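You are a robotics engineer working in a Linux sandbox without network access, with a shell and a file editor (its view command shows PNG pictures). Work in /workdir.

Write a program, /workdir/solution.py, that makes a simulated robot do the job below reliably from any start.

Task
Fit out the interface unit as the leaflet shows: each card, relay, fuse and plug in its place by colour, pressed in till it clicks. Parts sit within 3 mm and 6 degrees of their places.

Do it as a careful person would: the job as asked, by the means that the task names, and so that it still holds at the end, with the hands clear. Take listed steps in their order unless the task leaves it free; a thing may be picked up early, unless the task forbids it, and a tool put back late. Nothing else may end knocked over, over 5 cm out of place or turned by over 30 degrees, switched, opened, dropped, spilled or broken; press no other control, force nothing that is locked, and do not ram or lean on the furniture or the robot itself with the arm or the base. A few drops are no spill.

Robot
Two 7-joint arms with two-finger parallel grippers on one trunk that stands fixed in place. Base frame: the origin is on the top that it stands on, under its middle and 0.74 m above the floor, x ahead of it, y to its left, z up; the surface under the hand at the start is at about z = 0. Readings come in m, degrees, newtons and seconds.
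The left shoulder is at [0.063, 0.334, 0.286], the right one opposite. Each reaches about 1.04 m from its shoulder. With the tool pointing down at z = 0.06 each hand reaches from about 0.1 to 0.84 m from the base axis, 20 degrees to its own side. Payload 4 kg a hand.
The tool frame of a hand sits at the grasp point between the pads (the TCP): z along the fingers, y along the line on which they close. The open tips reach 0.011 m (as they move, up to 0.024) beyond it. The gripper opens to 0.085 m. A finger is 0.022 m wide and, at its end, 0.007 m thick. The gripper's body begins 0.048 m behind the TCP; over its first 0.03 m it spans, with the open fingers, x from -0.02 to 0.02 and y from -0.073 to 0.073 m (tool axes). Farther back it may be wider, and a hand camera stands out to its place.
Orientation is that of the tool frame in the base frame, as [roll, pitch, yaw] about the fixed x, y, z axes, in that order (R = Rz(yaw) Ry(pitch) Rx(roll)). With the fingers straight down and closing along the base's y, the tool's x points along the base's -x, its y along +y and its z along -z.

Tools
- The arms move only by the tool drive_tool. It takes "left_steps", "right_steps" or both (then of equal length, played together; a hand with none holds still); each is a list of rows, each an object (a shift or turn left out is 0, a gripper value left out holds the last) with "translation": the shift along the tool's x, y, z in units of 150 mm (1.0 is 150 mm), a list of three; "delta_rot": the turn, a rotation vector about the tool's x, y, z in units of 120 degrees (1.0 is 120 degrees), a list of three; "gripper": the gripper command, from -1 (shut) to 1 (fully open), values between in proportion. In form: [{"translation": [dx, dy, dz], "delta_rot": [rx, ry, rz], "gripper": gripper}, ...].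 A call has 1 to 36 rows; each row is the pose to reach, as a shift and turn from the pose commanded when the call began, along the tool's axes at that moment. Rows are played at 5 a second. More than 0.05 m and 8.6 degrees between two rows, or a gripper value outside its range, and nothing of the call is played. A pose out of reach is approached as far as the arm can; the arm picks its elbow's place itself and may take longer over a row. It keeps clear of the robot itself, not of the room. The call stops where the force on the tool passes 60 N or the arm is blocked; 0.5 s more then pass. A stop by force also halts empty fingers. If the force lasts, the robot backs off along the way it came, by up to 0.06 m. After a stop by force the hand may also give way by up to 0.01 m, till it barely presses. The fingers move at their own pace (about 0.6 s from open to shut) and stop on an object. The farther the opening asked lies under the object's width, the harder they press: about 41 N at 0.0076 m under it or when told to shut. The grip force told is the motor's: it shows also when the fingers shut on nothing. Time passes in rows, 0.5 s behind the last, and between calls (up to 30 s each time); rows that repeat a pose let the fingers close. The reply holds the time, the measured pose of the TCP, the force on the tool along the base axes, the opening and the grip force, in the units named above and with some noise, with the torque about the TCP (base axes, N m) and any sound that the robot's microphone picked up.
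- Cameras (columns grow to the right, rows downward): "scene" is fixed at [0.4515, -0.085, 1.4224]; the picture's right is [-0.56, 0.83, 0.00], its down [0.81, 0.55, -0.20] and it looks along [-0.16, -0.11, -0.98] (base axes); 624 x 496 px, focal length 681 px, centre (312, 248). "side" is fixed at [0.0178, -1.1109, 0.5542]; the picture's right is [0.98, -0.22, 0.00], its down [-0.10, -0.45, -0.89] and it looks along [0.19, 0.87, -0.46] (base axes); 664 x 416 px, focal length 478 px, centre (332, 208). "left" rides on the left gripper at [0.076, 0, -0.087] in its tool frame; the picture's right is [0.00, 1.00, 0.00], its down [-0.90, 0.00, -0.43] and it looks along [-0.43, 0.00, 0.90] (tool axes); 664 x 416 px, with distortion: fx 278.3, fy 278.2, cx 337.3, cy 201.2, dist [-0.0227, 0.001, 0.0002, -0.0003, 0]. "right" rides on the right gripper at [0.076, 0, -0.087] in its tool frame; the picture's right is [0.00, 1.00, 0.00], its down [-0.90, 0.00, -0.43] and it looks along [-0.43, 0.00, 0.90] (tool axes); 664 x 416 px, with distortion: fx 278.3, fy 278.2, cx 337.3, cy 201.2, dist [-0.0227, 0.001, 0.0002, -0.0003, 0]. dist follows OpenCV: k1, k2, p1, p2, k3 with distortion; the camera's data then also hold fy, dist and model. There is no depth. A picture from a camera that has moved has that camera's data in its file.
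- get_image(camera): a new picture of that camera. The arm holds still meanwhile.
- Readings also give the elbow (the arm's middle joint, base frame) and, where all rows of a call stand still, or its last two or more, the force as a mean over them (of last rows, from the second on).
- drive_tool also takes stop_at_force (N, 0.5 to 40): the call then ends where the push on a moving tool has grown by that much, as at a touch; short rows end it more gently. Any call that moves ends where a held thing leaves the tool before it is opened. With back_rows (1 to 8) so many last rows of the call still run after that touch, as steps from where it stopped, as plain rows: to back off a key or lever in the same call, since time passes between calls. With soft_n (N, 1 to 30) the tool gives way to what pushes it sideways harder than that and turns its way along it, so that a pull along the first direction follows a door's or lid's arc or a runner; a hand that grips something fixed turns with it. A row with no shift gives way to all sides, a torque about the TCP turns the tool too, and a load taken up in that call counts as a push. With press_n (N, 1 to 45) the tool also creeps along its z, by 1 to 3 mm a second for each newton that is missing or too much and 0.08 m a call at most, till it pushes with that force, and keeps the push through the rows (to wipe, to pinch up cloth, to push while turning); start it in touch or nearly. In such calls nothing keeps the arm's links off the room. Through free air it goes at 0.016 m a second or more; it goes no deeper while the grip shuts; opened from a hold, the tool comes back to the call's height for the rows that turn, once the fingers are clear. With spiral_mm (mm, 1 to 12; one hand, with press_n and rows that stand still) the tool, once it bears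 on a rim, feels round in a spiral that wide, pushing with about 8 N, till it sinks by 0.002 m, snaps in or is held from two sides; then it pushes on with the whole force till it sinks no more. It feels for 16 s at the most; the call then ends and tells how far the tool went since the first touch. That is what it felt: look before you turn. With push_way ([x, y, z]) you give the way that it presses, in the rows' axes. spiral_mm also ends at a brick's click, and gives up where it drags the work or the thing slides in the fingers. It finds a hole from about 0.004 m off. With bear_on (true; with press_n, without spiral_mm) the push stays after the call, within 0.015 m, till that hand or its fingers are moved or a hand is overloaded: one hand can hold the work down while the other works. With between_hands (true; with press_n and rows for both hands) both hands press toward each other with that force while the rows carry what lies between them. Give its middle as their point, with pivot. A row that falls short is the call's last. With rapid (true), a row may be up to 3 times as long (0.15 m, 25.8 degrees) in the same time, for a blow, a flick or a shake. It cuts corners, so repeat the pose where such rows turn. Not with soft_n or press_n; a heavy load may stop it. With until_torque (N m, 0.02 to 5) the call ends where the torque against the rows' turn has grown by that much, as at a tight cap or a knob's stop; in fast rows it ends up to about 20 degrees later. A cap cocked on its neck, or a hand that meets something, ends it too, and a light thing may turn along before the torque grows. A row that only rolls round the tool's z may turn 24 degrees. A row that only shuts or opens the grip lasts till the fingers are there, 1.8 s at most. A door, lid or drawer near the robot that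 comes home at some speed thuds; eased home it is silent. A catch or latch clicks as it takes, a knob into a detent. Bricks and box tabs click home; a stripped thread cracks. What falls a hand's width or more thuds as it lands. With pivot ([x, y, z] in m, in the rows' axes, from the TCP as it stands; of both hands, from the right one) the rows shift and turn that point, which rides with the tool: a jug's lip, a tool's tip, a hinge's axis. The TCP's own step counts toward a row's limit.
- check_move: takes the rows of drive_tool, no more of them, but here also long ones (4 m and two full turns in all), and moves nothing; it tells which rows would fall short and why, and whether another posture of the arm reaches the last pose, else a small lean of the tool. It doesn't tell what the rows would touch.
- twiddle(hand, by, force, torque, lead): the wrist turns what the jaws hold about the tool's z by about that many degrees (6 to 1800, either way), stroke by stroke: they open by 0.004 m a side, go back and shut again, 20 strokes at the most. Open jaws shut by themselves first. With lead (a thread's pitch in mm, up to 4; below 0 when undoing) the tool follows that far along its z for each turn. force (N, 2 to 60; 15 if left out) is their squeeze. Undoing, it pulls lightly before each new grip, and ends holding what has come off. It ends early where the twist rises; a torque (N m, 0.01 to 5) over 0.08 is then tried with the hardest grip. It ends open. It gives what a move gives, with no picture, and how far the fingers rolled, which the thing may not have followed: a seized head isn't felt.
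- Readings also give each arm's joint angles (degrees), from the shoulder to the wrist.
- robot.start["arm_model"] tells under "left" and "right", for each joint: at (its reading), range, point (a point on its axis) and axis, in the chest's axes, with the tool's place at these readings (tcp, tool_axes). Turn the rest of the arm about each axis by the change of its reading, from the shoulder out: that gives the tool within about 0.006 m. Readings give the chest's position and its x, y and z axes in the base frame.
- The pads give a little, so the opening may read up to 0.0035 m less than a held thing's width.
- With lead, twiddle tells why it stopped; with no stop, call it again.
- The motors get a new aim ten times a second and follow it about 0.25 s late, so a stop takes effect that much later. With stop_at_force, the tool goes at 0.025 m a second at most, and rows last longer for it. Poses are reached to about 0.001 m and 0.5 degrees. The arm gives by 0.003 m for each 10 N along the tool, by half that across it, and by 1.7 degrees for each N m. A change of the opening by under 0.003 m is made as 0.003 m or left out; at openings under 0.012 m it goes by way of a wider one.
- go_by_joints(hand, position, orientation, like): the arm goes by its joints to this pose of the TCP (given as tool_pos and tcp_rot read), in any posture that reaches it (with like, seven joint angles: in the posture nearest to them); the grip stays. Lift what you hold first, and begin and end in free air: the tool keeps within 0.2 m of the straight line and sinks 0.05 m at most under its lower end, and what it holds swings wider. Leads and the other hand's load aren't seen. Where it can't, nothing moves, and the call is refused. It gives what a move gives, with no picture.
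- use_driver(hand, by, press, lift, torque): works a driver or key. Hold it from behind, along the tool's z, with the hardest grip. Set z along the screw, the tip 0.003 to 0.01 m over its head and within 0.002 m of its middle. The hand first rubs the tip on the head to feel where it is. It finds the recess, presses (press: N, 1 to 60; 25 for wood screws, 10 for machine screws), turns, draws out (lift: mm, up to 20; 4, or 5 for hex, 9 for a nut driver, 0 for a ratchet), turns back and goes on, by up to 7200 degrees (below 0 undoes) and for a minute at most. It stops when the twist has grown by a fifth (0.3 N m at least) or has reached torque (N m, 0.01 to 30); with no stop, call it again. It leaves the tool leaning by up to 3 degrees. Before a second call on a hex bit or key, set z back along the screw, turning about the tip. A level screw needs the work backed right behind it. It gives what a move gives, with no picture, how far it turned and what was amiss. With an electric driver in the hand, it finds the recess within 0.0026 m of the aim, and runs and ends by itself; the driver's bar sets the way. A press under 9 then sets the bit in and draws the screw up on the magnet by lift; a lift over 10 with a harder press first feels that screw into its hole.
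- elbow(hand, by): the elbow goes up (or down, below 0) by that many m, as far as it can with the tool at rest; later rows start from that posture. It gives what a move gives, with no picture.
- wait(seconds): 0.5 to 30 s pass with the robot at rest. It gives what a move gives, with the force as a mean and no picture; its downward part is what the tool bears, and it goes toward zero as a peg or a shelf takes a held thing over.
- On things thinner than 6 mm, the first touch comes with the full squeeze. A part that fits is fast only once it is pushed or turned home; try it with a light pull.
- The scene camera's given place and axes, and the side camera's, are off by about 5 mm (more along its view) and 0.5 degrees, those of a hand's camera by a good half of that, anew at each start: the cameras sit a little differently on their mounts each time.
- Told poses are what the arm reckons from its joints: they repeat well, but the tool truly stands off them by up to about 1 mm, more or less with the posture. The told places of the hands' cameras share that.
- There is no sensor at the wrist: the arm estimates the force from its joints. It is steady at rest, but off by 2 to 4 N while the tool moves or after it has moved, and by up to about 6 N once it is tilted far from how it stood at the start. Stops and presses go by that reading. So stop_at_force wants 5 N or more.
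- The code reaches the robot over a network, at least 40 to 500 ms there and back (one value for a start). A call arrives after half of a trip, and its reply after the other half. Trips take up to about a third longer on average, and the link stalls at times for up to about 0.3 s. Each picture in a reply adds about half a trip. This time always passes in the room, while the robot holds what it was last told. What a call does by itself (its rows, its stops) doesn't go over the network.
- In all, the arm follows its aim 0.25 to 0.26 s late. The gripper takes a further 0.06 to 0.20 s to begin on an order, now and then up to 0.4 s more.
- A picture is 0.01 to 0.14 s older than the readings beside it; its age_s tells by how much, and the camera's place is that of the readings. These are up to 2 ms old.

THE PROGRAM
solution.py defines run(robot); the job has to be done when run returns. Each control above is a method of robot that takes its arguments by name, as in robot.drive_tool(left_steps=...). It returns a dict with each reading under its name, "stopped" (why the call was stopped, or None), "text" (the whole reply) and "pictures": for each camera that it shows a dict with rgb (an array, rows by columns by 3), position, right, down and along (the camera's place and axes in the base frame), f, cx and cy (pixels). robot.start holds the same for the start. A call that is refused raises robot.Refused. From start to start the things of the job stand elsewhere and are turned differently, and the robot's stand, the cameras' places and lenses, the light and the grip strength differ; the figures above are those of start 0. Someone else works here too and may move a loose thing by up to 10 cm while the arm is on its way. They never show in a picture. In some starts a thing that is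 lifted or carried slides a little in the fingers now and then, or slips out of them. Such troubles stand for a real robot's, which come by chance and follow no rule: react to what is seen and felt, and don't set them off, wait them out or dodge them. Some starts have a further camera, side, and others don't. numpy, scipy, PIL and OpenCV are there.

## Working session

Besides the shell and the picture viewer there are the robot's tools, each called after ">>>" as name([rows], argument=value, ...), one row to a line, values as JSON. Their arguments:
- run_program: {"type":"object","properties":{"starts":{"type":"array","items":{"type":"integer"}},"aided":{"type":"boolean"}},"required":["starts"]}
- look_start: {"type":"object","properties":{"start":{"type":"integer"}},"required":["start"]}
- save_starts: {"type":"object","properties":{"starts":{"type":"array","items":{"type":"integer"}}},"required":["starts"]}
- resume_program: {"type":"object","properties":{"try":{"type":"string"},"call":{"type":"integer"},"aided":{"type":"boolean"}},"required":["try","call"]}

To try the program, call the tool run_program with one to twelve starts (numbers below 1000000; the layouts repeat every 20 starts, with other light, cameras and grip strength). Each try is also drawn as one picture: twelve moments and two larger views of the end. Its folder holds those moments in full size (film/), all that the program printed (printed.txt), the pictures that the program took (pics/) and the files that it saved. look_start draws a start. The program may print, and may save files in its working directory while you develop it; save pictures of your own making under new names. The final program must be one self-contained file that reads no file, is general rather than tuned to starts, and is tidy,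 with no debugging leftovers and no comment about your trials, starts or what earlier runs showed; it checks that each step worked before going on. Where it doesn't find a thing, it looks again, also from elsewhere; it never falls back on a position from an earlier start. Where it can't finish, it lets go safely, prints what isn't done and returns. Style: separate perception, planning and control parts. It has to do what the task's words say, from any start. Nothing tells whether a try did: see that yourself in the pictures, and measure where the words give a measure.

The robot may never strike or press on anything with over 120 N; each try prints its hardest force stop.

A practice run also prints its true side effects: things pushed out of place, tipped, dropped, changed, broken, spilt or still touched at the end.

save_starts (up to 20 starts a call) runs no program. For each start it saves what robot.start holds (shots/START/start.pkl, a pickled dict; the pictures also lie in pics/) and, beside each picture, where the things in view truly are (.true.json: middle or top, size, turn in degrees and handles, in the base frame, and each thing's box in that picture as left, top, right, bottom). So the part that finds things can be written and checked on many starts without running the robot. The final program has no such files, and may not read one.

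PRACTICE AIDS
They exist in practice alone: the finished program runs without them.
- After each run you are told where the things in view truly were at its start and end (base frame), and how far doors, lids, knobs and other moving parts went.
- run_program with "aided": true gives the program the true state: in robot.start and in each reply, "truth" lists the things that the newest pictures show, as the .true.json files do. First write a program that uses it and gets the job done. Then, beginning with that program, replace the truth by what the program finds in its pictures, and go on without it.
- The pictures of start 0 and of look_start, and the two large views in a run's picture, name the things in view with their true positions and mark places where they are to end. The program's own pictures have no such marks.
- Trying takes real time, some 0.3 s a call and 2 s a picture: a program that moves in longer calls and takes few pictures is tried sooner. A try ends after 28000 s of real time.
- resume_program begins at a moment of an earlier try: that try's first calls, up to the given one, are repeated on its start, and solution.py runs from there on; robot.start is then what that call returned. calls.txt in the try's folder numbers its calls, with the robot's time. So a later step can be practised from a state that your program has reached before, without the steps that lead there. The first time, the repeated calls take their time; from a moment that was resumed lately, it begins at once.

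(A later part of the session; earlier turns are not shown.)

```bash
cd /workdir && ls dev dev/src && wc -l dev/src/*.py && cat dev/src/00_head.py dev/src/10_models.py
```

```text
dev:
alltruth.py
build.py
cage.par
cal.pkl
cam.py
collect.py
d.py
dbg.py
dd.py
drops.py
e.py
exp1.py
exp2.py
exp3.py
exp4.py
exp5.py
fit0.py
inject.py
k.py
lib0.py
loose.pkl
m_cage.py
m_unit.py
mont.py
sat.py
sheet.py
slides.py
sol.py
solution_016.py
src
t.py
t2.py
th.py
truth.py
ts.py
unit.par
w.py
x1.py
x2.py
x3.py

dev/src:
00_head.py
10_models.py
20_view.py
21_colour.py
22_fit.py
23_find.py
30_kin.py
32_look.py
33_grip.py
40_arm.py
41_crew.py
50_job.py
  210 dev/src/00_head.py
  198 dev/src/10_models.py
   80 dev/src/20_view.py
  165 dev/src/21_colour.py
  110 dev/src/22_fit.py
  205 dev/src/23_find.py
  139 dev/src/30_kin.py
   41 dev/src/32_look.py
  164 dev/src/33_grip.py
  142 dev/src/40_arm.py
  150 dev/src/41_crew.py
  205 dev/src/50_job.py
 1809 total
"""Fit out the interface unit as its leaflet shows.

The program surveys the bench with the hand cameras, calibrates them on the unit, reads the leaflet and then fits
the cards, relays, fuses and plugs in the leaflet's order. Each part is found by fitting a box model to pictures,
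taken with a grip that is clear both where it lies and where it goes, and pressed in until it clicks.

Lengths are in millimetres and angles in degrees; a pose is a 4 x 4 matrix in the base frame.
"""
import heapq
import itertools
from collections import Counter
from dataclasses import dataclass, field, replace
from functools import cached_property, lru_cache

import cv2
import numpy as np
from scipy.optimize import least_squares, linear_sum_assignment
from scipy.spatial.transform import Rotation

# ======================================================================================================================
# Geometry
# ======================================================================================================================

UP = np.array([0.0, 0.0, 1.0])


def pose_of(rotation=np.eye(3), position=(0, 0, 0)):
    rotation, position = np.asarray(rotation, float), np.asarray(position, float)
    pose = np.zeros(np.broadcast_shapes(rotation.shape[:-2], position.shape[:-1]) + (4, 4))
    pose[..., :3, :3], pose[..., :3, 3], pose[..., 3, 3] = rotation, position, 1
    return pose


def shift(x=0.0, y=0.0, z=0.0):
    return pose_of(position=(x, y, z))


def turn(axis, degrees):
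    angles = np.asarray(degrees, float)
    matrices = Rotation.from_euler(axis, angles.reshape(-1, 1), degrees=True).as_matrix()
    return pose_of(matrices.reshape(angles.shape + (3, 3)))


def flat_pose(x, y, yaw):
    return shift(x, y) @ turn("z", yaw)


def heading(pose):
    return np.degrees(np.arctan2(pose[1, 0], pose[0, 0]))


def swivelled(pose, angles):
    """The pose turned about the vertical through its origin, once for each angle."""
    return shift(*pose[:3, 3]) @ turn("z", angles) @ pose_of(pose[:3, :3])


def twist(vector):
    """The pose of a small motion, given as a shift and a rotation vector."""
    return pose_of(Rotation.from_rotvec(vector[..., 3:], degrees=True).as_matrix(), vector[..., :3])


def twist_of(pose):
    return np.r_[pose[:3, 3], Rotation.from_matrix(pose[:3, :3]).as_rotvec(degrees=True)]


def inverse(pose):
    back = np.swapaxes(pose[..., :3, :3], -1, -2)
    return pose_of(back, -(back @ pose[..., :3, 3:])[..., 0])


def apply(pose, points):
    return np.asarray(points, float) @ pose[:3, :3].T + pose[:3, 3]


def raised(pose, height):
    return shift(z=height) @ pose


def unit(vectors):
    return vectors / (np.linalg.norm(vectors, axis=-1, keepdims=True) + 1e-12)


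def angles_to(ways, way):
    return np.degrees(np.arccos(np.clip(ways @ unit(way), -1, 1)))


def difference(a, b):
    """Distance and angle between two poses."""
    step = twist_of(inverse(a) @ b)
    return np.linalg.norm(step[:3]), np.linalg.norm(step[3:])


def ramp(values, low, high):
    return np.clip((values - low) / (high - low), 0, 1)


class Solids:
    """A set of boxes, each with a pose, half sizes and a radius by which it is rounded out."""

    def __init__(self, poses=(), half=(), radius=0.0):
        self.poses = np.asarray(poses, float).reshape(-1, 4, 4)
        self.half = np.asarray(half, float).reshape(-1, 3)
        self.radius = np.broadcast_to(np.asarray(radius, float), len(self.half))

    def __add__(self, other):
        return Solids(np.r_[self.poses, other.poses], np.r_[self.half, other.half], np.r_[self.radius, other.radius])

    def __len__(self):
        return len(self.half)

    def __getitem__(self, index):
        return Solids(self.poses[index], self.half[index], self.radius[index])

    def at(self, pose):
        """The boxes moved by a pose, or a copy of them for each of a column of poses."""
        copies = pose.size // 16
        return Solids(pose @ self.poses, np.tile(self.half, (copies, 1)), np.tile(self.radius, copies))

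    def grown(self, margin):
        return Solids(self.poses, self.half, self.radius + margin)

    def near(self, point, distance):
        local = ((point - self.poses[:, :3, 3])[:, None] @ self.poses[:, :3, :3])[:, 0]
        return self[np.linalg.norm(local - np.clip(local, -self.half, self.half), axis=1) < distance + self.radius]

    def corners(self):
        signs = np.array(list(itertools.product((-1, 1), repeat=3)))
        local = signs * (self.half + self.radius[:, None])[:, None]
        return local @ np.swapaxes(self.poses[:, :3, :3], 1, 2) + self.poses[:, None, :3, 3]

    def surface(self):
        """Points spread over all faces, with their normals, the area each stands for and the box it belongs to."""
        face = np.array(list(itertools.product(np.linspace(-0.8, 0.8, 5), np.linspace(-0.8, 0.8, 5), (-1, 1))))
        local = np.concatenate([np.roll(face, turns, axis=1) for turns in range(3)])
        outward, axes = np.trunc(local), np.swapaxes(self.poses[:, :3, :3], 1, 2)
        points = (local * self.half[:, None]) @ axes + self.poses[:, None, :3, 3]
        areas = np.where(outward == 0, 0.4 * self.half[:, None], 1).prod(-1)
        return points.reshape(-1, 3), (outward @ axes).reshape(-1, 3), areas.ravel(), np.arange(areas.size) // len(local)

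    def entries(self, eyes, ways):
        """For each box and each ray, how many of its ways the ray goes from its eye till it enters the box, or inf."""
        rotations, half = self.poses[:, :3, :3], (self.half + self.radius[:, None] - 0.15)[:, None]
        starts = ((eyes - self.poses[:, None, :3, 3]) @ rotations).astype(np.float32)
        rates = 1 / ((ways @ rotations).astype(np.float32) + np.float32(1e-12))
        spans, middles = half.astype(np.float32) * np.abs(rates), -starts * rates
        enter, leave = np.maximum.reduce((middles - spans).T), np.minimum.reduce((middles + spans).T)
        return np.where((enter < leave) & (leave > 0), enter, np.inf).T

    def depths(self, eye, points):
        """For each point, how far the first box is that the eye sees in its direction; 1 is as far as the point."""
        parts = np.array_split(points - eye, len(points) // 4000 + 1)
        return np.concatenate([self.entries(eye, ways).min(0, initial=np.inf) for ways in parts])

    def hide(self, eye, points):
        return self.depths(eye, points) < 1

    def gaps(self, poses, body, cap=40.0):
        """Least distance to a body for each row of poses (rows x boxes of the body), capped, by separating axes."""
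        if len(poses) > 400:
            return np.concatenate([self.gaps(rows, body, cap) for rows in np.array_split(poses, len(poses) // 400 + 1)])
        result = np.full(len(poses), cap)
        if not len(self) or not len(poses):
            return result
        centres = poses[..., :3, 3].reshape(-1, 3)
        local = (centres[None] - self.poses[:, None, :3, 3]) @ self.poses[:, :3, :3]
        outside = local - np.clip(local, -self.half[:, None], self.half[:, None])
        size = np.tile(np.linalg.norm(body.half, axis=1) + body.radius, len(poses))
        own, other = np.nonzero(np.linalg.norm(outside, axis=-1) - size - self.radius[:, None] < cap)
        row, box = np.divmod(other, len(body))
        axes = np.swapaxes(poses[row, box, :3, :3], 1, 2) @ self.poses[own, :3, :3]
        crossed = np.cross(np.eye(3)[None, :, None], axes[:, None]).reshape(-1, 9, 3)
        tests = unit(np.concatenate([np.broadcast_to(np.eye(3), axes.shape), axes, crossed,
                                     outside[own, other][:, None]], axis=1))
        apart = (np.abs(tests @ local[own, other][..., None]) - np.abs(tests) @ self.half[own][..., None]
                 - np.abs(tests @ np.swapaxes(axes, 1, 2)) @ body.half[box][..., None])[..., 0]
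        apart[np.linalg.norm(tests, axis=-1) < 0.5] = -np.inf
        np.minimum.at(result, row, apart.max(1) - self.radius[own] - body.radius[box])
        return result


def box(xs, ys, zs, radius=0.0):
    """A box from its extents; a single number stands for a size that is centred on zero."""
    limits = np.array([(-e / 2, e / 2) if np.isscalar(e) else sorted(e) for e in (xs, ys, zs)], float)
    return Solids(shift(*limits.mean(1)), np.diff(limits, axis=1)[:, 0] / 2, radius)


def joined(solids):
    return sum(solids, Solids())


def box_edges(solids):
    pairs = [(a, a | bit) for a in range(8) for bit in (1, 2, 4) if not a & bit]
    return solids.corners()[:, pairs].reshape(-1, 2, 3)


def outline(points):
    points = np.asarray(points, float)
    return np.stack([points, np.roll(points, -1, axis=0)], axis=1)


def rectangle(x, y, z, width, length):
    return outline([(x + a * width / 2, y + b * length / 2, z) for a, b in ((-1, -1), (1, -1), (1, 1), (-1, 1))])


def ring(x, y, z, radius, sides=6):
    angles = np.arange(sides) * 2 * np.pi / sides
    reach = radius / np.cos(np.pi / sides)
    return outline(np.c_[x + reach * np.cos(angles), y + reach * np.sin(angles), np.full(sides, z)])


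# ======================================================================================================================
# Models of the hardware. Seen from the front of a thing, x runs to the right, y to the back and z up.
# ======================================================================================================================

HALF_TURNS = turn("z", [0, 180])


class Shape:
    """What a thing looks like: its boxes with the finish of each, and the lines along which pictures show edges."""

    def __init__(self, boxes, edges):
        self.solids = joined(solid for solid, _ in boxes)
        self.finishes = [finish for _, finish in boxes]
        self.edges = np.concatenate(edges)


class Kind(Shape):
    """A kind of part. Its origin is under the middle of its foot, and "paint" stands for the colour of each part.

    holds: for each axis along which the fingers may close, the box that the pads can take
    spare_axis: one of these axes that is used only to pick the part up where it has fallen
    foot: how deep it goes into its socket
    entry: how far above its seat it first meets the unit, if that is not at the socket
    lift: how far it is raised before it is carried off
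    lie: how far it is tipped when it lies on a wide side
    """

    def __init__(self, name, boxes, marks, holds, foot, entry=None, lift=70.0, lie=90.0, symmetric=True,
                 spare_axis=None):
        super().__init__(boxes, [box_edges(solid) for solid, _ in boxes] + marks)
        self.name, self.holds, self.foot, self.entry, self.lift = name, holds, foot, entry or foot, lift
        self.spare_axis = spare_axis
        self.turns = HALF_TURNS if symmetric else HALF_TURNS[:1]
        self.height = self.solids.corners()[..., 2].max()
        self.middle = np.array([0, 0, self.height / 2])
        bright = self.solids[[finish in ("paint", "green") for finish in self.finishes]].surface()
        self.heart = np.average(bright[0], 0, bright[2])   # the middle of its coloured surface
        self.lyings = [self.resting(turn("y", lie) @ flip) for flip in HALF_TURNS]
        self.rests = self.lyings[:1] + [self.resting(turn("x", a)) for a in (0, 90, 180)] if symmetric else self.lyings

    def cue(self, colour):
        """The colours by which a part of this kind stands out."""
        return tuple(sorted({colour, *self.finishes} & set(PAINTS)))

    def alike(self, a, b):
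        """Whether two poses show the part turned about the same way."""
        return any(np.sum((a @ flip)[:3, :3] * b[:3, :3]) > 1 + 2 * np.cos(np.radians(25)) for flip in self.turns)

    def distinct(self, poses, count):
        """The first of the poses that are all turned differently."""
        chosen = []
        for pose in poses:
            if len(chosen) < count and not any(self.alike(pose, other) for other in chosen):
                chosen.append(pose)
        return chosen

    def resting(self, rotation):
        """The pose in which the part, turned so, rests on the bench with its middle over the origin."""
        pose = rotation @ shift(*-self.middle)
        return raised(pose, -self.solids.at(pose).corners()[..., 2].min())


RELAY = Kind("relay", [(box(12, 18, (0, 8)), "dark"), (box(21, 28, (8, 12)), "dark"), (box(21, 28, (12, 44)), "paint")],
             [rectangle(0, 0, 44, 9, 14)], foot=8,
             holds={0: box(21, 28, (8, 44)), 1: box(21, 28, (8, 44)), 2: box(12, 18, (0, 44))})
FUSE = Kind("fuse", [(box(4, 24, (0, 10)), "grey"), (box(9, 29, (10, 29)), "paint"), (box(11, 30, (29, 32)), "paint")],
            [], foot=10, lie=87, holds={0: box(11, 30, (10, 32)), 1: box(9, 30, (10, 32)), 2: box(4, 24, (0, 32))})
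PLUG = Kind("plug", [(box(8, 24, (0, 9)), "paint"), (box(15, 27, (9, 28)), "paint")],
            [ring(0, 5 * i, 28.5, 1.9, 4) for i in range(-2, 3)], foot=9,
            holds={0: box(15, 27, (9, 28)), 1: box(15, 27, (9, 28)), 2: box(8, 24, (0, 28))})
CARD = Kind("card", [(box(6, (-22, 34), (0, 8)), "grey"), (box(10, (-28, 40), (8, 18)), "grey"),
                     (box(1.6, 100, (11, 98)), "green"), (box(24, 120, (98, 100.5)), "paint"),
                     (box(18, (-48, -18), (100.5, 101.1)), "dark"), (box(14, 30, (100.5, 120.5)), "paint")],
            [ring(0, y, 101, 2.6) for y in (-55, 55)], foot=8, entry=83, lift=140, lie=85.5, symmetric=False,
            holds=dict.fromkeys((0, 1), box(14, 30, (100.5, 120.5))), spare_axis=0)

# The sockets of the unit in the order of the leaflet: the kind each takes and the pose of a part that sits home in it.
CAGE_X, CAGE_TOP, CAGE_PITCH = -92.0, 110.0, 25.4
ROW_X, RELAY_Y, FUSE_Y = (20, 60, 100, 140), 34.0, -40.0
SOCKETS = ([(CARD, shift(CAGE_X + CAGE_PITCH * i, 0, 16)) for i in range(-2, 3)]
           + [(RELAY, shift(x, RELAY_Y, 24)) for x in ROW_X]
           + [(FUSE, shift(x, FUSE_Y, 16)) for x in ROW_X[:2]]
           + [(PLUG, shift(x, FUSE_Y, 17)) for x in ROW_X[2:]])
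COLOURS = {CARD: ("red", "white", "yellow", "green", "blue"), RELAY: ("orange", "orange", "purple", "purple"),
           FUSE: ("pink", "teal"), PLUG: ("green", "green")}


def make_unit():
    boxes = [(box(324, 148, (0, 10)), "grey"), (box((CAGE_X - 66, CAGE_X + 66), 120, (10, 24)), "dark")]
    edges = [rectangle(0, 0, 10, 324, 148)]
    for i, x in enumerate(ROW_X):
        boxes += [(box((x - 14, x + 14), (RELAY_Y - 32, RELAY_Y + 32), (16, 32)), "dark"),
                  (box((x - 10, x + 10), (FUSE_Y - 19, FUSE_Y + 19), (10, 26)), "dark" if i < 2 else None)]
        edges += [rectangle(x, RELAY_Y, 32, 27.9, 63.8), rectangle(x, RELAY_Y, 32, 12.7, 18.7),
                  rectangle(x, FUSE_Y, 26, 19.8, 37.7), rectangle(x, FUSE_Y, 26, 4.5 if i < 2 else 8.5, 24.5)]
        edges += [ring(x + dx, RELAY_Y + dy, 33, 2.8) for dx in (-8, 0, 8) for dy in (-25, 25)]
    for side in (-1, 1):
        rail = box((CAGE_X - 66, CAGE_X + 66), (54.5 * side, 64 * side), (98, CAGE_TOP))
        boxes += [(box((CAGE_X + 66 * side, CAGE_X + 68.5 * side), 132, (10, CAGE_TOP)), None), (rail, "grey")]
        boxes += [(box(8.8, (47 * side, 54 * side), (24, 108)).at(shift(seat[0, 3])), "dark") for _, seat in SOCKETS[:5]]
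        edges.append(box_edges(rail))
    return Shape(boxes, edges + [rectangle(seat[0, 3], 6, 24, 6.6, 56.6) for _, seat in SOCKETS[:5]])


UNIT = make_unit()
BACKPLANE = box((CAGE_X - 66, CAGE_X + 66), 120, (10, 24))
UNIT_BULK = (box(324, 148, (0, 10)) + box(22, 190, (0, 8)) + box((CAGE_X - 69, CAGE_X + 69), 132, (0, CAGE_TOP))
             + box((0, 160), 36, (0, 18)).at(shift(0, RELAY_Y))
             + joined(box(28, 64, (0, 33)).at(shift(x, RELAY_Y)) + box(20, 38, (0, 26)).at(shift(x, FUSE_Y)) for x in ROW_X))

# The holder for the small parts, with the pose of a part that stands in each pocket.
HOLDER_TOP = 16.0
POCKETS = [(kind, shift(x, y, HOLDER_TOP - kind.foot))
           for y, kinds in ((32, [RELAY] * 4), (-32, [PLUG, FUSE] * 2)) for x, kind in zip((-69, -23, 23, 69), kinds)]
HOLDER = Shape([(box(190, 120, (0, HOLDER_TOP)), "paint")],
               [box_edges(box(190, 120, (0, HOLDER_TOP)))]
               + [rectangle(*seat[:2, 3], HOLDER_TOP, *(2 * kind.solids.half[0, :2] + 2)) for kind, seat in POCKETS])

# The rack for the cards, with the pose of a card in each slot.
SLOTS = [shift(40 * i, 0, 6) for i in range(-2, 3)]
RACK_BULK = box(200, 120, (0, 40))


def rack_with_cards(slots):
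    boxes = [(CARD.solids[i].at(slot), finish) for slot in slots for i, finish in ((2, None), (3, "paint"))]
    return Shape([(RACK_BULK, None if len(slots) > 3 else "rose")] + boxes,
                 [box_edges(RACK_BULK)] + [box_edges(CARD.solids[3].at(slot)) for slot in slots])


# The leaflet on its stand, with the origin under the middle of its lower edge. On the sheet, y runs up the page.
SHEET = turn("x", 60.5)
PLAN = SHEET @ shift(151.5, 68)   # the drawing of the finished unit from above
PLAN_SCALE = 0.279
LEAFLET = Shape([(box(xs, ys, (-1, 0)).at(SHEET), finish) for xs, ys, finish in (
                    ((0, 210), (0, 36), "grey"), ((106, 197), (47, 89), "ink"), ((10, 50), (58, 95), "ink"),
                    ((55, 210), (96, 125), "grey"), ((-210, 0), (0, 130), "grey"))]
                + [(box(420, (-30, -6), (-1, 0)), "bench")]
                + [(box((215 * side, 240 * side), (-30, 40), (-1, 0)), "bench") for side in (-1, 1)],
                [apply(SHEET, rectangle(0, 148.5, 0.2, 420, 297)),
                 apply(PLAN, rectangle(0, 0, 0.2, 324 * PLAN_SCALE, 148 * PLAN_SCALE))]
                + [apply(SHEET, [[(x, 10, 0.2), (x, 287, 0.2)]]) for x in range(-200, 201, 100)])
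LEAFLET_BULK = box(424, (-3, 302), (-60, 2)).at(SHEET) + box(424, (60, 196), (0, 100)) + box(424, (130, 196), (0, 250))

# The bench as seen from the unit, which is bolted to its middle: its top, the wall at its left and the rail at its back.
BENCH_TOP = box(4000, 4000, (-100, 0))
BENCH_AREA = ((-590, 590), (-400, 370))
BENCH_BORDERS = box((-1200, -610), 3000, (0, 1500)) + box(3000, (380, 800), (0, 300))

# Room that is kept free while the things on the bench have not been located.
ROOM_FOR_SMALL_PARTS = box(4000, 4000, (0, 55))
ROOM_FOR_ANYTHING = box(4000, 4000, (0, 135)) + box(4000, (0, 310), (-300, 0)).at(shift(0, 60) @ SHEET)

# The robot's own fixed parts: the two shoulder columns and the mast between them, behind which no arm may reach.
ROBOT_BULK = (joined(box(0, (y, y), (0, 290), 52).at(shift(60)) for y in (-330, 330))
              + joined(box(70, 70, (0, 50), 2).at(turn("z", yaw)) + box(96, 40, (0, 50), 2).at(turn("z", 2 * yaw))
                       for yaw in (0, 45))
              + box((-115, 78), 56, (50, 112)) + box((-600, 0), 0, (0, 1100), 24).at(shift(z=100) @ turn("y", -13.5)))

CAMERA_MOUNT = pose_of(np.array([[0, 1, 0], [-0.903, 0, -0.4297], [-0.4297, 0, 0.903]]).T, (76.4, 0, -87))
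PAD_WIDTH, PAD_LENGTH, FULL_OPENING = 22.0, 38.0, 85.0


def finger_tip(opening):
    """How far the finger tips reach beyond the TCP; they swing on links as they open."""
    return 24 - 57 + np.sqrt(57 ** 2 - (opening / 2 - 6) ** 2)


def fingers(opening, closed_to=None):
    """Pads and finger backs, swept from one opening to a narrower one."""
    inner = opening if closed_to is None else closed_to
    near, far = finger_tip(opening) - PAD_LENGTH, finger_tip(inner)
    return joined(box(PAD_WIDTH, (side * inner / 2, side * (opening / 2 + 7)), (near, far))
                  + box(16, (side * (inner / 2 + 7), side * (opening / 2 + 14)), (near, far - 6)) for side in (-1, 1))


def finger_links(opening):
    """The palm, and the bars between the hinges of both fingers."""

    def bar(start, end, width):
        (y, z), (dy, dz) = np.add(start, end) / 2, np.subtract(end, start)
        return box(width - 6, 6, np.hypot(dy, dz) + 6, 3.5).at(shift(0, y, z) @ turn("x", np.degrees(np.arctan2(-dy, dz))))

    half, level = opening / 2, finger_tip(opening) - 47
    inner, outer, wide = (half + 6, level), (half + 22, level), 56 + half / 3
    knuckle = wide, level - np.sqrt(56 ** 2 - (wide - outer[0]) ** 2)
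    bars = bar(inner, outer, 28) + bar(outer, knuckle, 26) + bar(inner, (13, -83), 39) + bar(knuckle, (31, -88), 22)
    return joined(bars.at(flip) for flip in HALF_TURNS) + box(40, 78, (-105, -48))


HAND_BODY = (box(50, 50, (-186, -117), 14) + box((-59, -35), 38, (-126, -84)) + box((35, 86), 96, (-180, -130))
             + box(28, 28, (-28, 0)).at(CAMERA_MOUNT) + box(0, 0, (-310, -200), 46))


def hand_bulk(opening, closed_to=None):
    """Everything from the wrist on, with more room kept around the parts that are farther from the finger tips."""
    return fingers(opening, closed_to) + finger_links(opening).grown(1.5) + HAND_BODY.grown(4)
```

```bash
cd /workdir && cat dev/src/20_view.py dev/src/21_colour.py dev/src/22_fit.py
```

```text
# ======================================================================================================================
# Perception: pictures
# ======================================================================================================================


def camera_pose(picture):
    axes = np.array([picture["right"], picture["down"], picture["along"]], float).T
    return pose_of(Rotation.from_matrix(axes).as_matrix(), 1000 * np.array(picture["position"], float))


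@dataclass(eq=False)
class Camera:
    """What is learnt about a hand camera: its lens, how it truly sits on its mount, and its colour cast."""
    focal: np.ndarray
    centre: np.ndarray
    distortion: np.ndarray
    size: np.ndarray
    correction: np.ndarray = field(default_factory=lambda: np.eye(4))
    gains: np.ndarray = field(default_factory=lambda: np.ones(3))

    @classmethod
    def of(cls, picture):
        return cls(np.array([picture["f"], picture.get("fy", picture["f"])]),
                   np.array([picture["cx"], picture["cy"]]) - 0.5, np.array(picture.get("dist", np.zeros(5))),
                   np.array(picture["rgb"].shape[1::-1]))

    def pixels(self, points):
        """Where points given in the camera's frame show; those far outside the picture are kept outside."""
        x, y = np.moveaxis(np.clip(points[..., :2] / np.maximum(points[..., 2:], 1e-3), -2, 2), -1, 0)
        k1, k2, p1, p2, k3 = self.distortion
        r2 = x * x + y * y
        stretch = 1 + r2 * (k1 + r2 * (k2 + r2 * k3))
        return self.centre + self.focal * np.stack([x * stretch + 2 * p1 * x * y + p2 * (r2 + 2 * x * x),
                                                    y * stretch + 2 * p2 * x * y + p1 * (r2 + 2 * y * y)], axis=-1)

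    def frames(self, pixels, border=0):
        return ((pixels >= border) & (pixels <= self.size - 1 - border)).all(-1)


@dataclass(eq=False)
class View:
    """A picture from a hand camera, with the hand as it stood."""
    camera: Camera
    image: np.ndarray
    told_pose: np.ndarray
    tool: np.ndarray
    opening: float
    likenesses: dict = field(default_factory=dict)

    @property
    def pose(self):
        return self.told_pose @ self.camera.correction

    @property
    def eye(self):
        return self.pose[:3, 3]

    @cached_property
    def hand(self):
        return (fingers(self.opening) + finger_links(self.opening)).at(self.tool)

    def colours(self):
        """Hue, saturation and brightness of each pixel, with the colour cast and the exposure taken out."""
        smooth = cv2.GaussianBlur(self.image.astype(np.float32), (0, 0), 0.6) * self.camera.gains.astype(np.float32)
        hue, saturation, brightness = cv2.split(cv2.cvtColor(smooth, cv2.COLOR_RGB2HSV))
        return hue, saturation, brightness / np.percentile(brightness[::4, ::4], 75)

    def pixels(self, points):
        return self.camera.pixels(apply(inverse(self.pose), points))

    def sample(self, image, pixels, smooth=cv2.INTER_LINEAR):
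        return cv2.remap(np.asarray(image, np.float32), pixels.astype(np.float32), None, smooth)

    def sees(self, points, blockers=Solids(), border=3):
        """For each point, whether it is in the picture and hidden neither by the hand nor by the blockers."""
        seen = self.camera.frames(self.pixels(points), border)
        seen[seen] = ~(self.hand.grown(1.5) + blockers).hide(self.eye, points[seen])
        return seen


# ======================================================================================================================
# Perception: colours, and searching for a shape by them
# ======================================================================================================================

BENCH_TINT = np.array([0.05, 0.0, -0.11])   # log of the bench top's red, green and blue over its green, in white light
# The hue of each paint, and the saturation from which on a pixel is clearly not the bench or something grey.
PAINTS = {"red": (2, 0.4), "orange": (27, 0.45), "yellow": (51, 0.45), "green": (134, 0.18), "teal": (183, 0.2),
          "blue": (218, 0.35), "purple": (263, 0.2), "pink": (331, 0.36), "rose": (336, 0.16)}


def balance_camera(view):
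    """Takes the camera's colour cast from the commonest tint on the bench."""
    spots = np.array([(x, y, 0.0) for x in range(0, 440, 5) for y in range(-450, 450, 5)])
    samples = view.sample(view.image, view.pixels(spots[view.sees(spots, ROBOT_BULK)])[None])[0]
    logs = np.log(samples[samples.max(1) < max(250, np.percentile(samples.max(1), 20))] + 1)
    tints = (logs - logs[:, 1:2])[logs[:, 1] > np.median(logs[:, 1]) - 0.3]
    crowds = [np.sum(np.linalg.norm(tints - tint, axis=1) < 0.04) for tint in tints[::20]]
    nearby = np.linalg.norm(tints - tints[::20][np.argmax(crowds)], axis=1) < 0.05
    view.camera.gains = np.exp(BENCH_TINT - tints[nearby].mean(0))


def likeness(view, finish):
    """For each pixel, how much it looks like the finish (or like any one of a tuple of them), from 0 to 1."""
    if finish not in view.likenesses:
        hue, saturation, brightness = view.colours()
        if isinstance(finish, tuple):
            values = np.max([likeness(view, one) for one in finish], axis=0)
        elif finish == "dark":
            values = ramp(brightness, 0.65, 0.48) * ramp(saturation, 0.45, 0.3)
        elif finish == "ink":
            values = np.maximum(ramp(brightness, 0.8, 0.65), ramp(saturation, 0.2, 0.3))
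        elif finish in ("grey", "white"):
            values = ramp(saturation, 0.105, 0.07) * ramp(brightness, *((0.5, 0.62) if finish == "grey" else (0.85, 1.0)))
        elif finish == "bench":
            values = ramp(np.abs(hue - 42), 25, 15) * ramp(saturation, 0.07, 0.105) * ramp(saturation, 0.3, 0.22)
        else:
            middle, least = PAINTS[finish]
            values = ramp(np.abs((hue - middle + 180) % 360 - 180), 21, 12) * ramp(saturation, 0.7 * least, least)
        view.likenesses[finish] = np.rint(255 * values).astype(np.uint8)
    return view.likenesses[finish] * np.float32(1 / 255)


def agreement(views, shape, pose, paint, blockers=Solids()):
    """The share of the shape's visible surface that has the colours it should have."""
    points, normals, areas, boxes = shape.solids.at(pose).surface()
    matching = total = 0.0
    for view in views:
        weights = areas * ramp((unit(view.eye - points) * normals).sum(1), 0.2, 1)
        weights[weights > 0] *= view.sees(points[weights > 0], blockers + shape.solids.at(pose))
        for i, finish in enumerate(shape.finishes):
            if finish:
                values = view.sample(likeness(view, paint if finish == "paint" else finish), view.pixels(points)[None])[0]
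                matching, total = matching + values @ (weights * (boxes == i)), total + weights @ (boxes == i)
    return matching / (total + 1.0)


def silhouette(solids, eye, level, origin, cell, size):
    """The boxes as the eye sees them on a level plane: for each cell the index of the nearest box, or -1."""
    corners = solids.corners()
    cells = (eye + (corners - eye) * (level - eye[2]) / (corners[..., 2:] - eye[2]))[..., :2] - origin
    image = np.zeros((size, size), np.uint8)
    order = np.lexsort((-np.linalg.norm(solids.poses[:, :3, 3] - eye, axis=1), corners[..., 2].max(1).round()))
    for i in order:
        cv2.fillConvexPoly(image, cv2.convexHull((cells[i] * 16 / cell).astype(np.int32)), int(i) + 1, shift=4)
    return image.astype(int) - 1


def search(views, shape, poses, radius, level, cell, blockers=Solids(), paint=None):
    """Slides a shape over the views, as they show a level plane, up to the radius from each of the poses.

    Returns the best match for each pose, best first, with the area (square mm) whose colours speak for it less the
    area that speaks against it.
    """
    finishes = [paint if finish == "paint" else finish for finish in shape.finishes]
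    corners = np.concatenate([shape.solids.at(pose).corners().reshape(-1, 3) for pose in poses])
    centre = (corners.min(0) + corners.max(0))[:2] / 2
    half = int(1.2 * np.abs(corners[:, :2] - centre).max() / cell) + 6
    slack = np.ceil(np.broadcast_to(radius, 2) / cell).astype(int)
    axes = [centre[i] + cell * np.arange(-half - slack[i], half + slack[i] + 1) for i in range(2)]
    spots = np.stack([*np.meshgrid(*axes), np.full((len(axes[1]), len(axes[0])), level)], axis=-1)
    scores = np.zeros((len(poses), 2 * slack[1] + 1, 2 * slack[0] + 1), np.float32)
    for view in views:
        seen = view.sees(spots.reshape(-1, 3), blockers).reshape(spots.shape[:2]).astype(np.float32)
        pixels = view.pixels(spots)
        maps = {finish: view.sample(likeness(view, finish), pixels) * seen for finish in set(finishes) - {None}}
        for score, pose in zip(scores, poses):
            drawn = silhouette(shape.solids.at(pose), view.eye, level, centre - half * cell, cell, 2 * half + 1)
            for finish, values in maps.items():
                mask = np.array([own == finish for own in finishes] + [False], np.float32)[drawn]
                score += cv2.matchTemplate(2 * values - seen, mask, cv2.TM_CCORR)
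            if paint:
                covered = (drawn >= 0).astype(np.float32)
                rim = cv2.dilate(covered, np.ones((9, 9))) - covered
                score -= cv2.matchTemplate(maps[paint], rim, cv2.TM_CCORR)
    offsets = [(np.unravel_index(score.argmax(), score.shape)[::-1] - slack) * cell for score in scores]
    return sorted(((score.max() * cell ** 2 / len(views), shift(*offset) @ pose)
                   for score, offset, pose in zip(scores, offsets, poses)), key=lambda match: -match[0])


def search_widely(views, shape, pose, radius, swivel, level, **options):
    """A wide search for a large shape, and finer ones from there, where the shape's perspective is right."""
    pose = search(views, shape, swivelled(pose, np.arange(-swivel, swivel + 1, 5)), radius, level, 5, **options)[0][1]
    pose = search(views, shape, swivelled(pose, np.arange(-8, 9, 2)), 50, level, 3, **options)[0][1]
    return search(views, shape, swivelled(pose, np.arange(-2, 2.1, 0.5)), 6, level, 2, **options)[0][1]


def unexplained(view, finish, points, lookalikes):
    """How much the view shows the finish at each point, where no known thing with that finish is in line with it."""
    values = view.sample(cv2.blur(likeness(view, finish), (3, 3)), view.pixels(points))
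    values[values > 0] *= np.isinf(lookalikes.depths(view.eye, points[values > 0]))
    return values


def paint_centre(views, finish, place, size, blockers, lookalikes):
    """The middle of the space near a place that has the finish in all views; None if there is no such space."""
    cells = place + size * np.array(list(itertools.product(np.linspace(-1, 1, 31), repeat=3)))
    cells = cells[cells[:, 2] > 0]
    seen = np.array([view.sees(cells, blockers) for view in views])
    values = np.array([unexplained(view, finish, cells[None], lookalikes)[0] for view in views])
    weights = np.where(seen, 0.1 + 0.9 * values, 0.5).prod(0) * ((values * seen > 0.3).sum(0) > 1)
    if weights.sum() < 1:
        return None
    centre = place
    for reach in size * np.array([1.5, 0.9, 0.7, 0.7]):
        centre = np.average(cells, 0, weights * np.exp(-(np.linalg.norm(cells - centre, axis=1) / reach) ** 4) + 1e-9)
    return centre


def search_freely(views, kind, colour, centre, blockers, lookalikes):
    """Poses, best first, in which a part that is turned any way about the centre explains the colours in the views."""
    finishes = [colour if finish == "paint" else finish for finish in kind.finishes]
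    disc = np.array([(x, y, 0) for x in range(-11, 12) for y in range(-11, 12) if np.hypot(x, y) < 11.5])
    rays = []
    for view in views:
        points = centre + disc @ view.pose[:3, :3].T * kind.height / 13
        points = points[view.sees(points)]
        values = [2 * view.sample(cv2.blur(likeness(view, finish), (3, 3)), view.pixels(points)[None])[0] - 1
                  if finish else np.zeros(len(points)) for finish in finishes]
        worth = np.array([0.4 if finish in ("dark", "grey") else 1.0 for finish in finishes])[:, None]
        worth = worth * np.where(np.isinf(lookalikes.depths(view.eye, points)) | (np.array(values) < 0), 1, 0.2)
        rays.append((view.eye, points - view.eye, blockers.depths(view.eye, points), values * worth))

    def score(poses):
        total = 0
        for eye, ways, limits, values in rays:
            entries = kind.solids.at(poses[:, None]).entries(eye, ways).reshape(len(poses), len(values), -1)
            total += (values[entries.argmin(1), np.arange(len(ways))] * (entries.min(1) < limits)).sum(1)
        return total

    dice = np.random.default_rng(0)
    turns = Rotation.from_quat(dice.normal(size=(1200, 4))).as_matrix()
    poses = pose_of(turns, centre) @ shift(*-kind.heart)
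    scores = np.concatenate([score(some) for some in np.array_split(poses, 40)])
    for count, spread in ((50, 1.0), (40, 0.8), (30, 0.6), (20, 0.5), (14, 0.4), (10, 0.3), (8, 0.2), (8, 0.15)):
        best, poses, scores = kind.distinct(poses[np.argsort(-scores)], count), [], []
        for pose in best:
            steps = dice.normal(size=(30, 6)) * spread * np.repeat([kind.height / 11, 12], 3)
            tried = np.r_[pose[None], pose @ shift(*kind.heart) @ twist(steps) @ shift(*-kind.heart)]
            values = score(tried)
            poses.append(tried[values.argmax()])
            scores.append(values.max())
        poses, scores = np.array(poses), np.array(scores)
    return poses[np.argsort(-scores)]


# ======================================================================================================================
# Perception: fitting a model to the edges in pictures
# ======================================================================================================================

MOUNT_SPREAD = np.array([2, 2, 2, 0.2, 0.2, 0.2])


@dataclass
class Fit:
    """A fitted pose, with three shares that tell how far to trust it."""
    pose: np.ndarray
    seen: float = 0.0        # of the model's edges, those in view
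    support: float = 0.0     # of the edges in view, those that showed
    agreement: float = 0.0   # of the surface in view, what has the right colour

    @property
    def merit(self):
        return self.support * self.agreement


def edge_samples(view, shape, pose, blockers):
    """Points along the edges that should show in the view, their normals in the picture, and their share of all."""
    ends = apply(pose, shape.edges)
    spans = np.diff(view.pixels(ends), axis=1)[:, 0]
    counts = np.clip(np.linalg.norm(spans, axis=1) / 3, 0, 40).round().astype(int)
    edge = np.repeat(np.arange(len(ends)), counts)
    along = (np.arange(len(edge)) - (np.cumsum(counts) - counts)[edge] + 0.75) / (counts[edge] + 0.5)
    points = ends[edge, 0] + (ends[edge, 1] - ends[edge, 0]) * along[:, None]
    facing = ~shape.solids.at(pose).hide(view.eye, points)
    points, edge = points[facing], edge[facing]
    seen = view.sees(points, blockers, 6)
    return points[seen], unit(spans[edge[seen]]) @ [[0, 1], [-1, 0]], seen.sum() / max(len(seen), 1)


def nearest_edges(view, pixels, normals, reach):
    """How far along its normal each pixel is from an edge in the picture, and how distinct that edge is (0 to 1)."""
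    steps = np.arange(-reach - 1, reach + 1.01, 0.5)
    lines = pixels[:, None] + normals[:, None] * steps[:, None]
    tangents = (normals @ [[0, 1], [-1, 0]])[:, None]
    strips = np.concatenate([lines + side * tangents for side in (-1, 0, 1)], axis=1)
    profiles = np.mean(np.split(view.sample(view.image, strips, cv2.INTER_CUBIC), 3, axis=1), 0)
    slopes = np.linalg.norm(profiles[:, 2:] - profiles[:, :-2], axis=-1) / np.sqrt(3)
    before, here, after, steps = slopes[:, :-2], slopes[:, 1:-1], slopes[:, 2:], steps[2:-2]
    merits = ((here >= before) & (here > after) & (here > 2.5)) * np.sqrt(here) * np.exp(-1.4 * (steps / reach) ** 2)
    best = np.arange(len(pixels)), merits.argmax(1)
    offsets = steps[best[1]] + 0.25 * (before - after)[best] / np.minimum((before - 2 * here + after)[best], -1e-6)
    return offsets, ramp(here[best], 2, 10) * (merits[best] > 0)


def fit_edges(views, shape, pose, frame, spread, paint=None, blockers=Solids(), reaches=(4, 2.5, 1.5)):
    """Moves a shape, along and about the axes of the frame by about the spread, until its edges lie on those seen."""
    spread = np.asarray(spread, float)
    free = np.flatnonzero(spread)
    state, result = np.zeros(6), Fit(pose)

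    def place(values):
        return frame @ twist(values) @ inverse(frame) @ pose

    for reach in reaches:
        current, targets, shares = place(state), [], []
        for view in views:
            points, normals, share = edge_samples(view, shape, current, blockers)
            shares.append(share)
            if len(points):
                offsets, weights = nearest_edges(view, view.pixels(points), normals, reach)
                goals = (view.pixels(points) * normals).sum(1) + offsets
                targets.append((view, apply(inverse(current), points), normals, goals, weights))
        if not targets:
            break

        def errors(values):
            moved = place(values)
            return np.concatenate([(view.pixels(apply(moved, points)) * normals).sum(1) - goals
                                   for view, points, normals, goals, _ in targets])

        start, weights = errors(state), np.concatenate([target[-1] for target in targets])
        slopes = np.array([errors(state + 0.01 * np.eye(6)[i]) - start for i in free]).T / 0.01
        prior, step = np.diag(spread[free] ** -2.0), np.zeros(len(free))
        for scale in reach * np.array([0.8, 0.6, 0.4, 0.3, 0.3, 0.3]):
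            weighted = slopes.T * weights / (1 + ((start + slopes @ step) / scale) ** 2) ** 2
            step = np.linalg.solve(weighted @ slopes + prior, -weighted @ start - prior @ state[free])
        state[free] += step
        support = np.mean(weights * np.exp(-((start + slopes @ step) / 0.7) ** 2))
        result = Fit(place(state), max(shares), support)
    result.agreement = agreement(views, shape, result.pose, paint, blockers)
    return result


def fit_upright(views, shape, pose, slide, swivel, rise=0.0, lean=0.0, **options):
    """Fits a shape that rests on something level: it may slide and swivel by about so much, and perhaps rise and lean."""
    return fit_edges(views, shape, pose, shift(*pose[:3, 3]), (slide, slide, rise, lean, lean, swivel), **options)


def calibrate(views, fits):
    """Corrects the mount of the views' camera so that its fits of the unit agree on one level pose, and returns that."""
    camera, points = views[0].camera, UNIT.edges.reshape(-1, 3)
    seen = [points[view.sees(apply(fit.pose, points))] for view, fit in zip(views, fits)]
    targets = [view.pixels(apply(fit.pose, own))[::6] for view, fit, own in zip(views, fits, seen)]

    def errors(values):
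        camera.correction = twist(values[3:])
        return np.concatenate([(view.pixels(apply(flat_pose(*values[:3]), own[::6])) - target).ravel()
                               for view, own, target in zip(views, seen, targets)] + [values[3:] / MOUNT_SPREAD])

    first = fits[0].pose
    values = least_squares(errors, np.r_[first[:2, 3], heading(first), np.zeros(6)], loss="soft_l1").x
    misfit = np.sqrt(np.mean(errors(values)[:-6] ** 2))
    return flat_pose(*values[:3]), misfit
```

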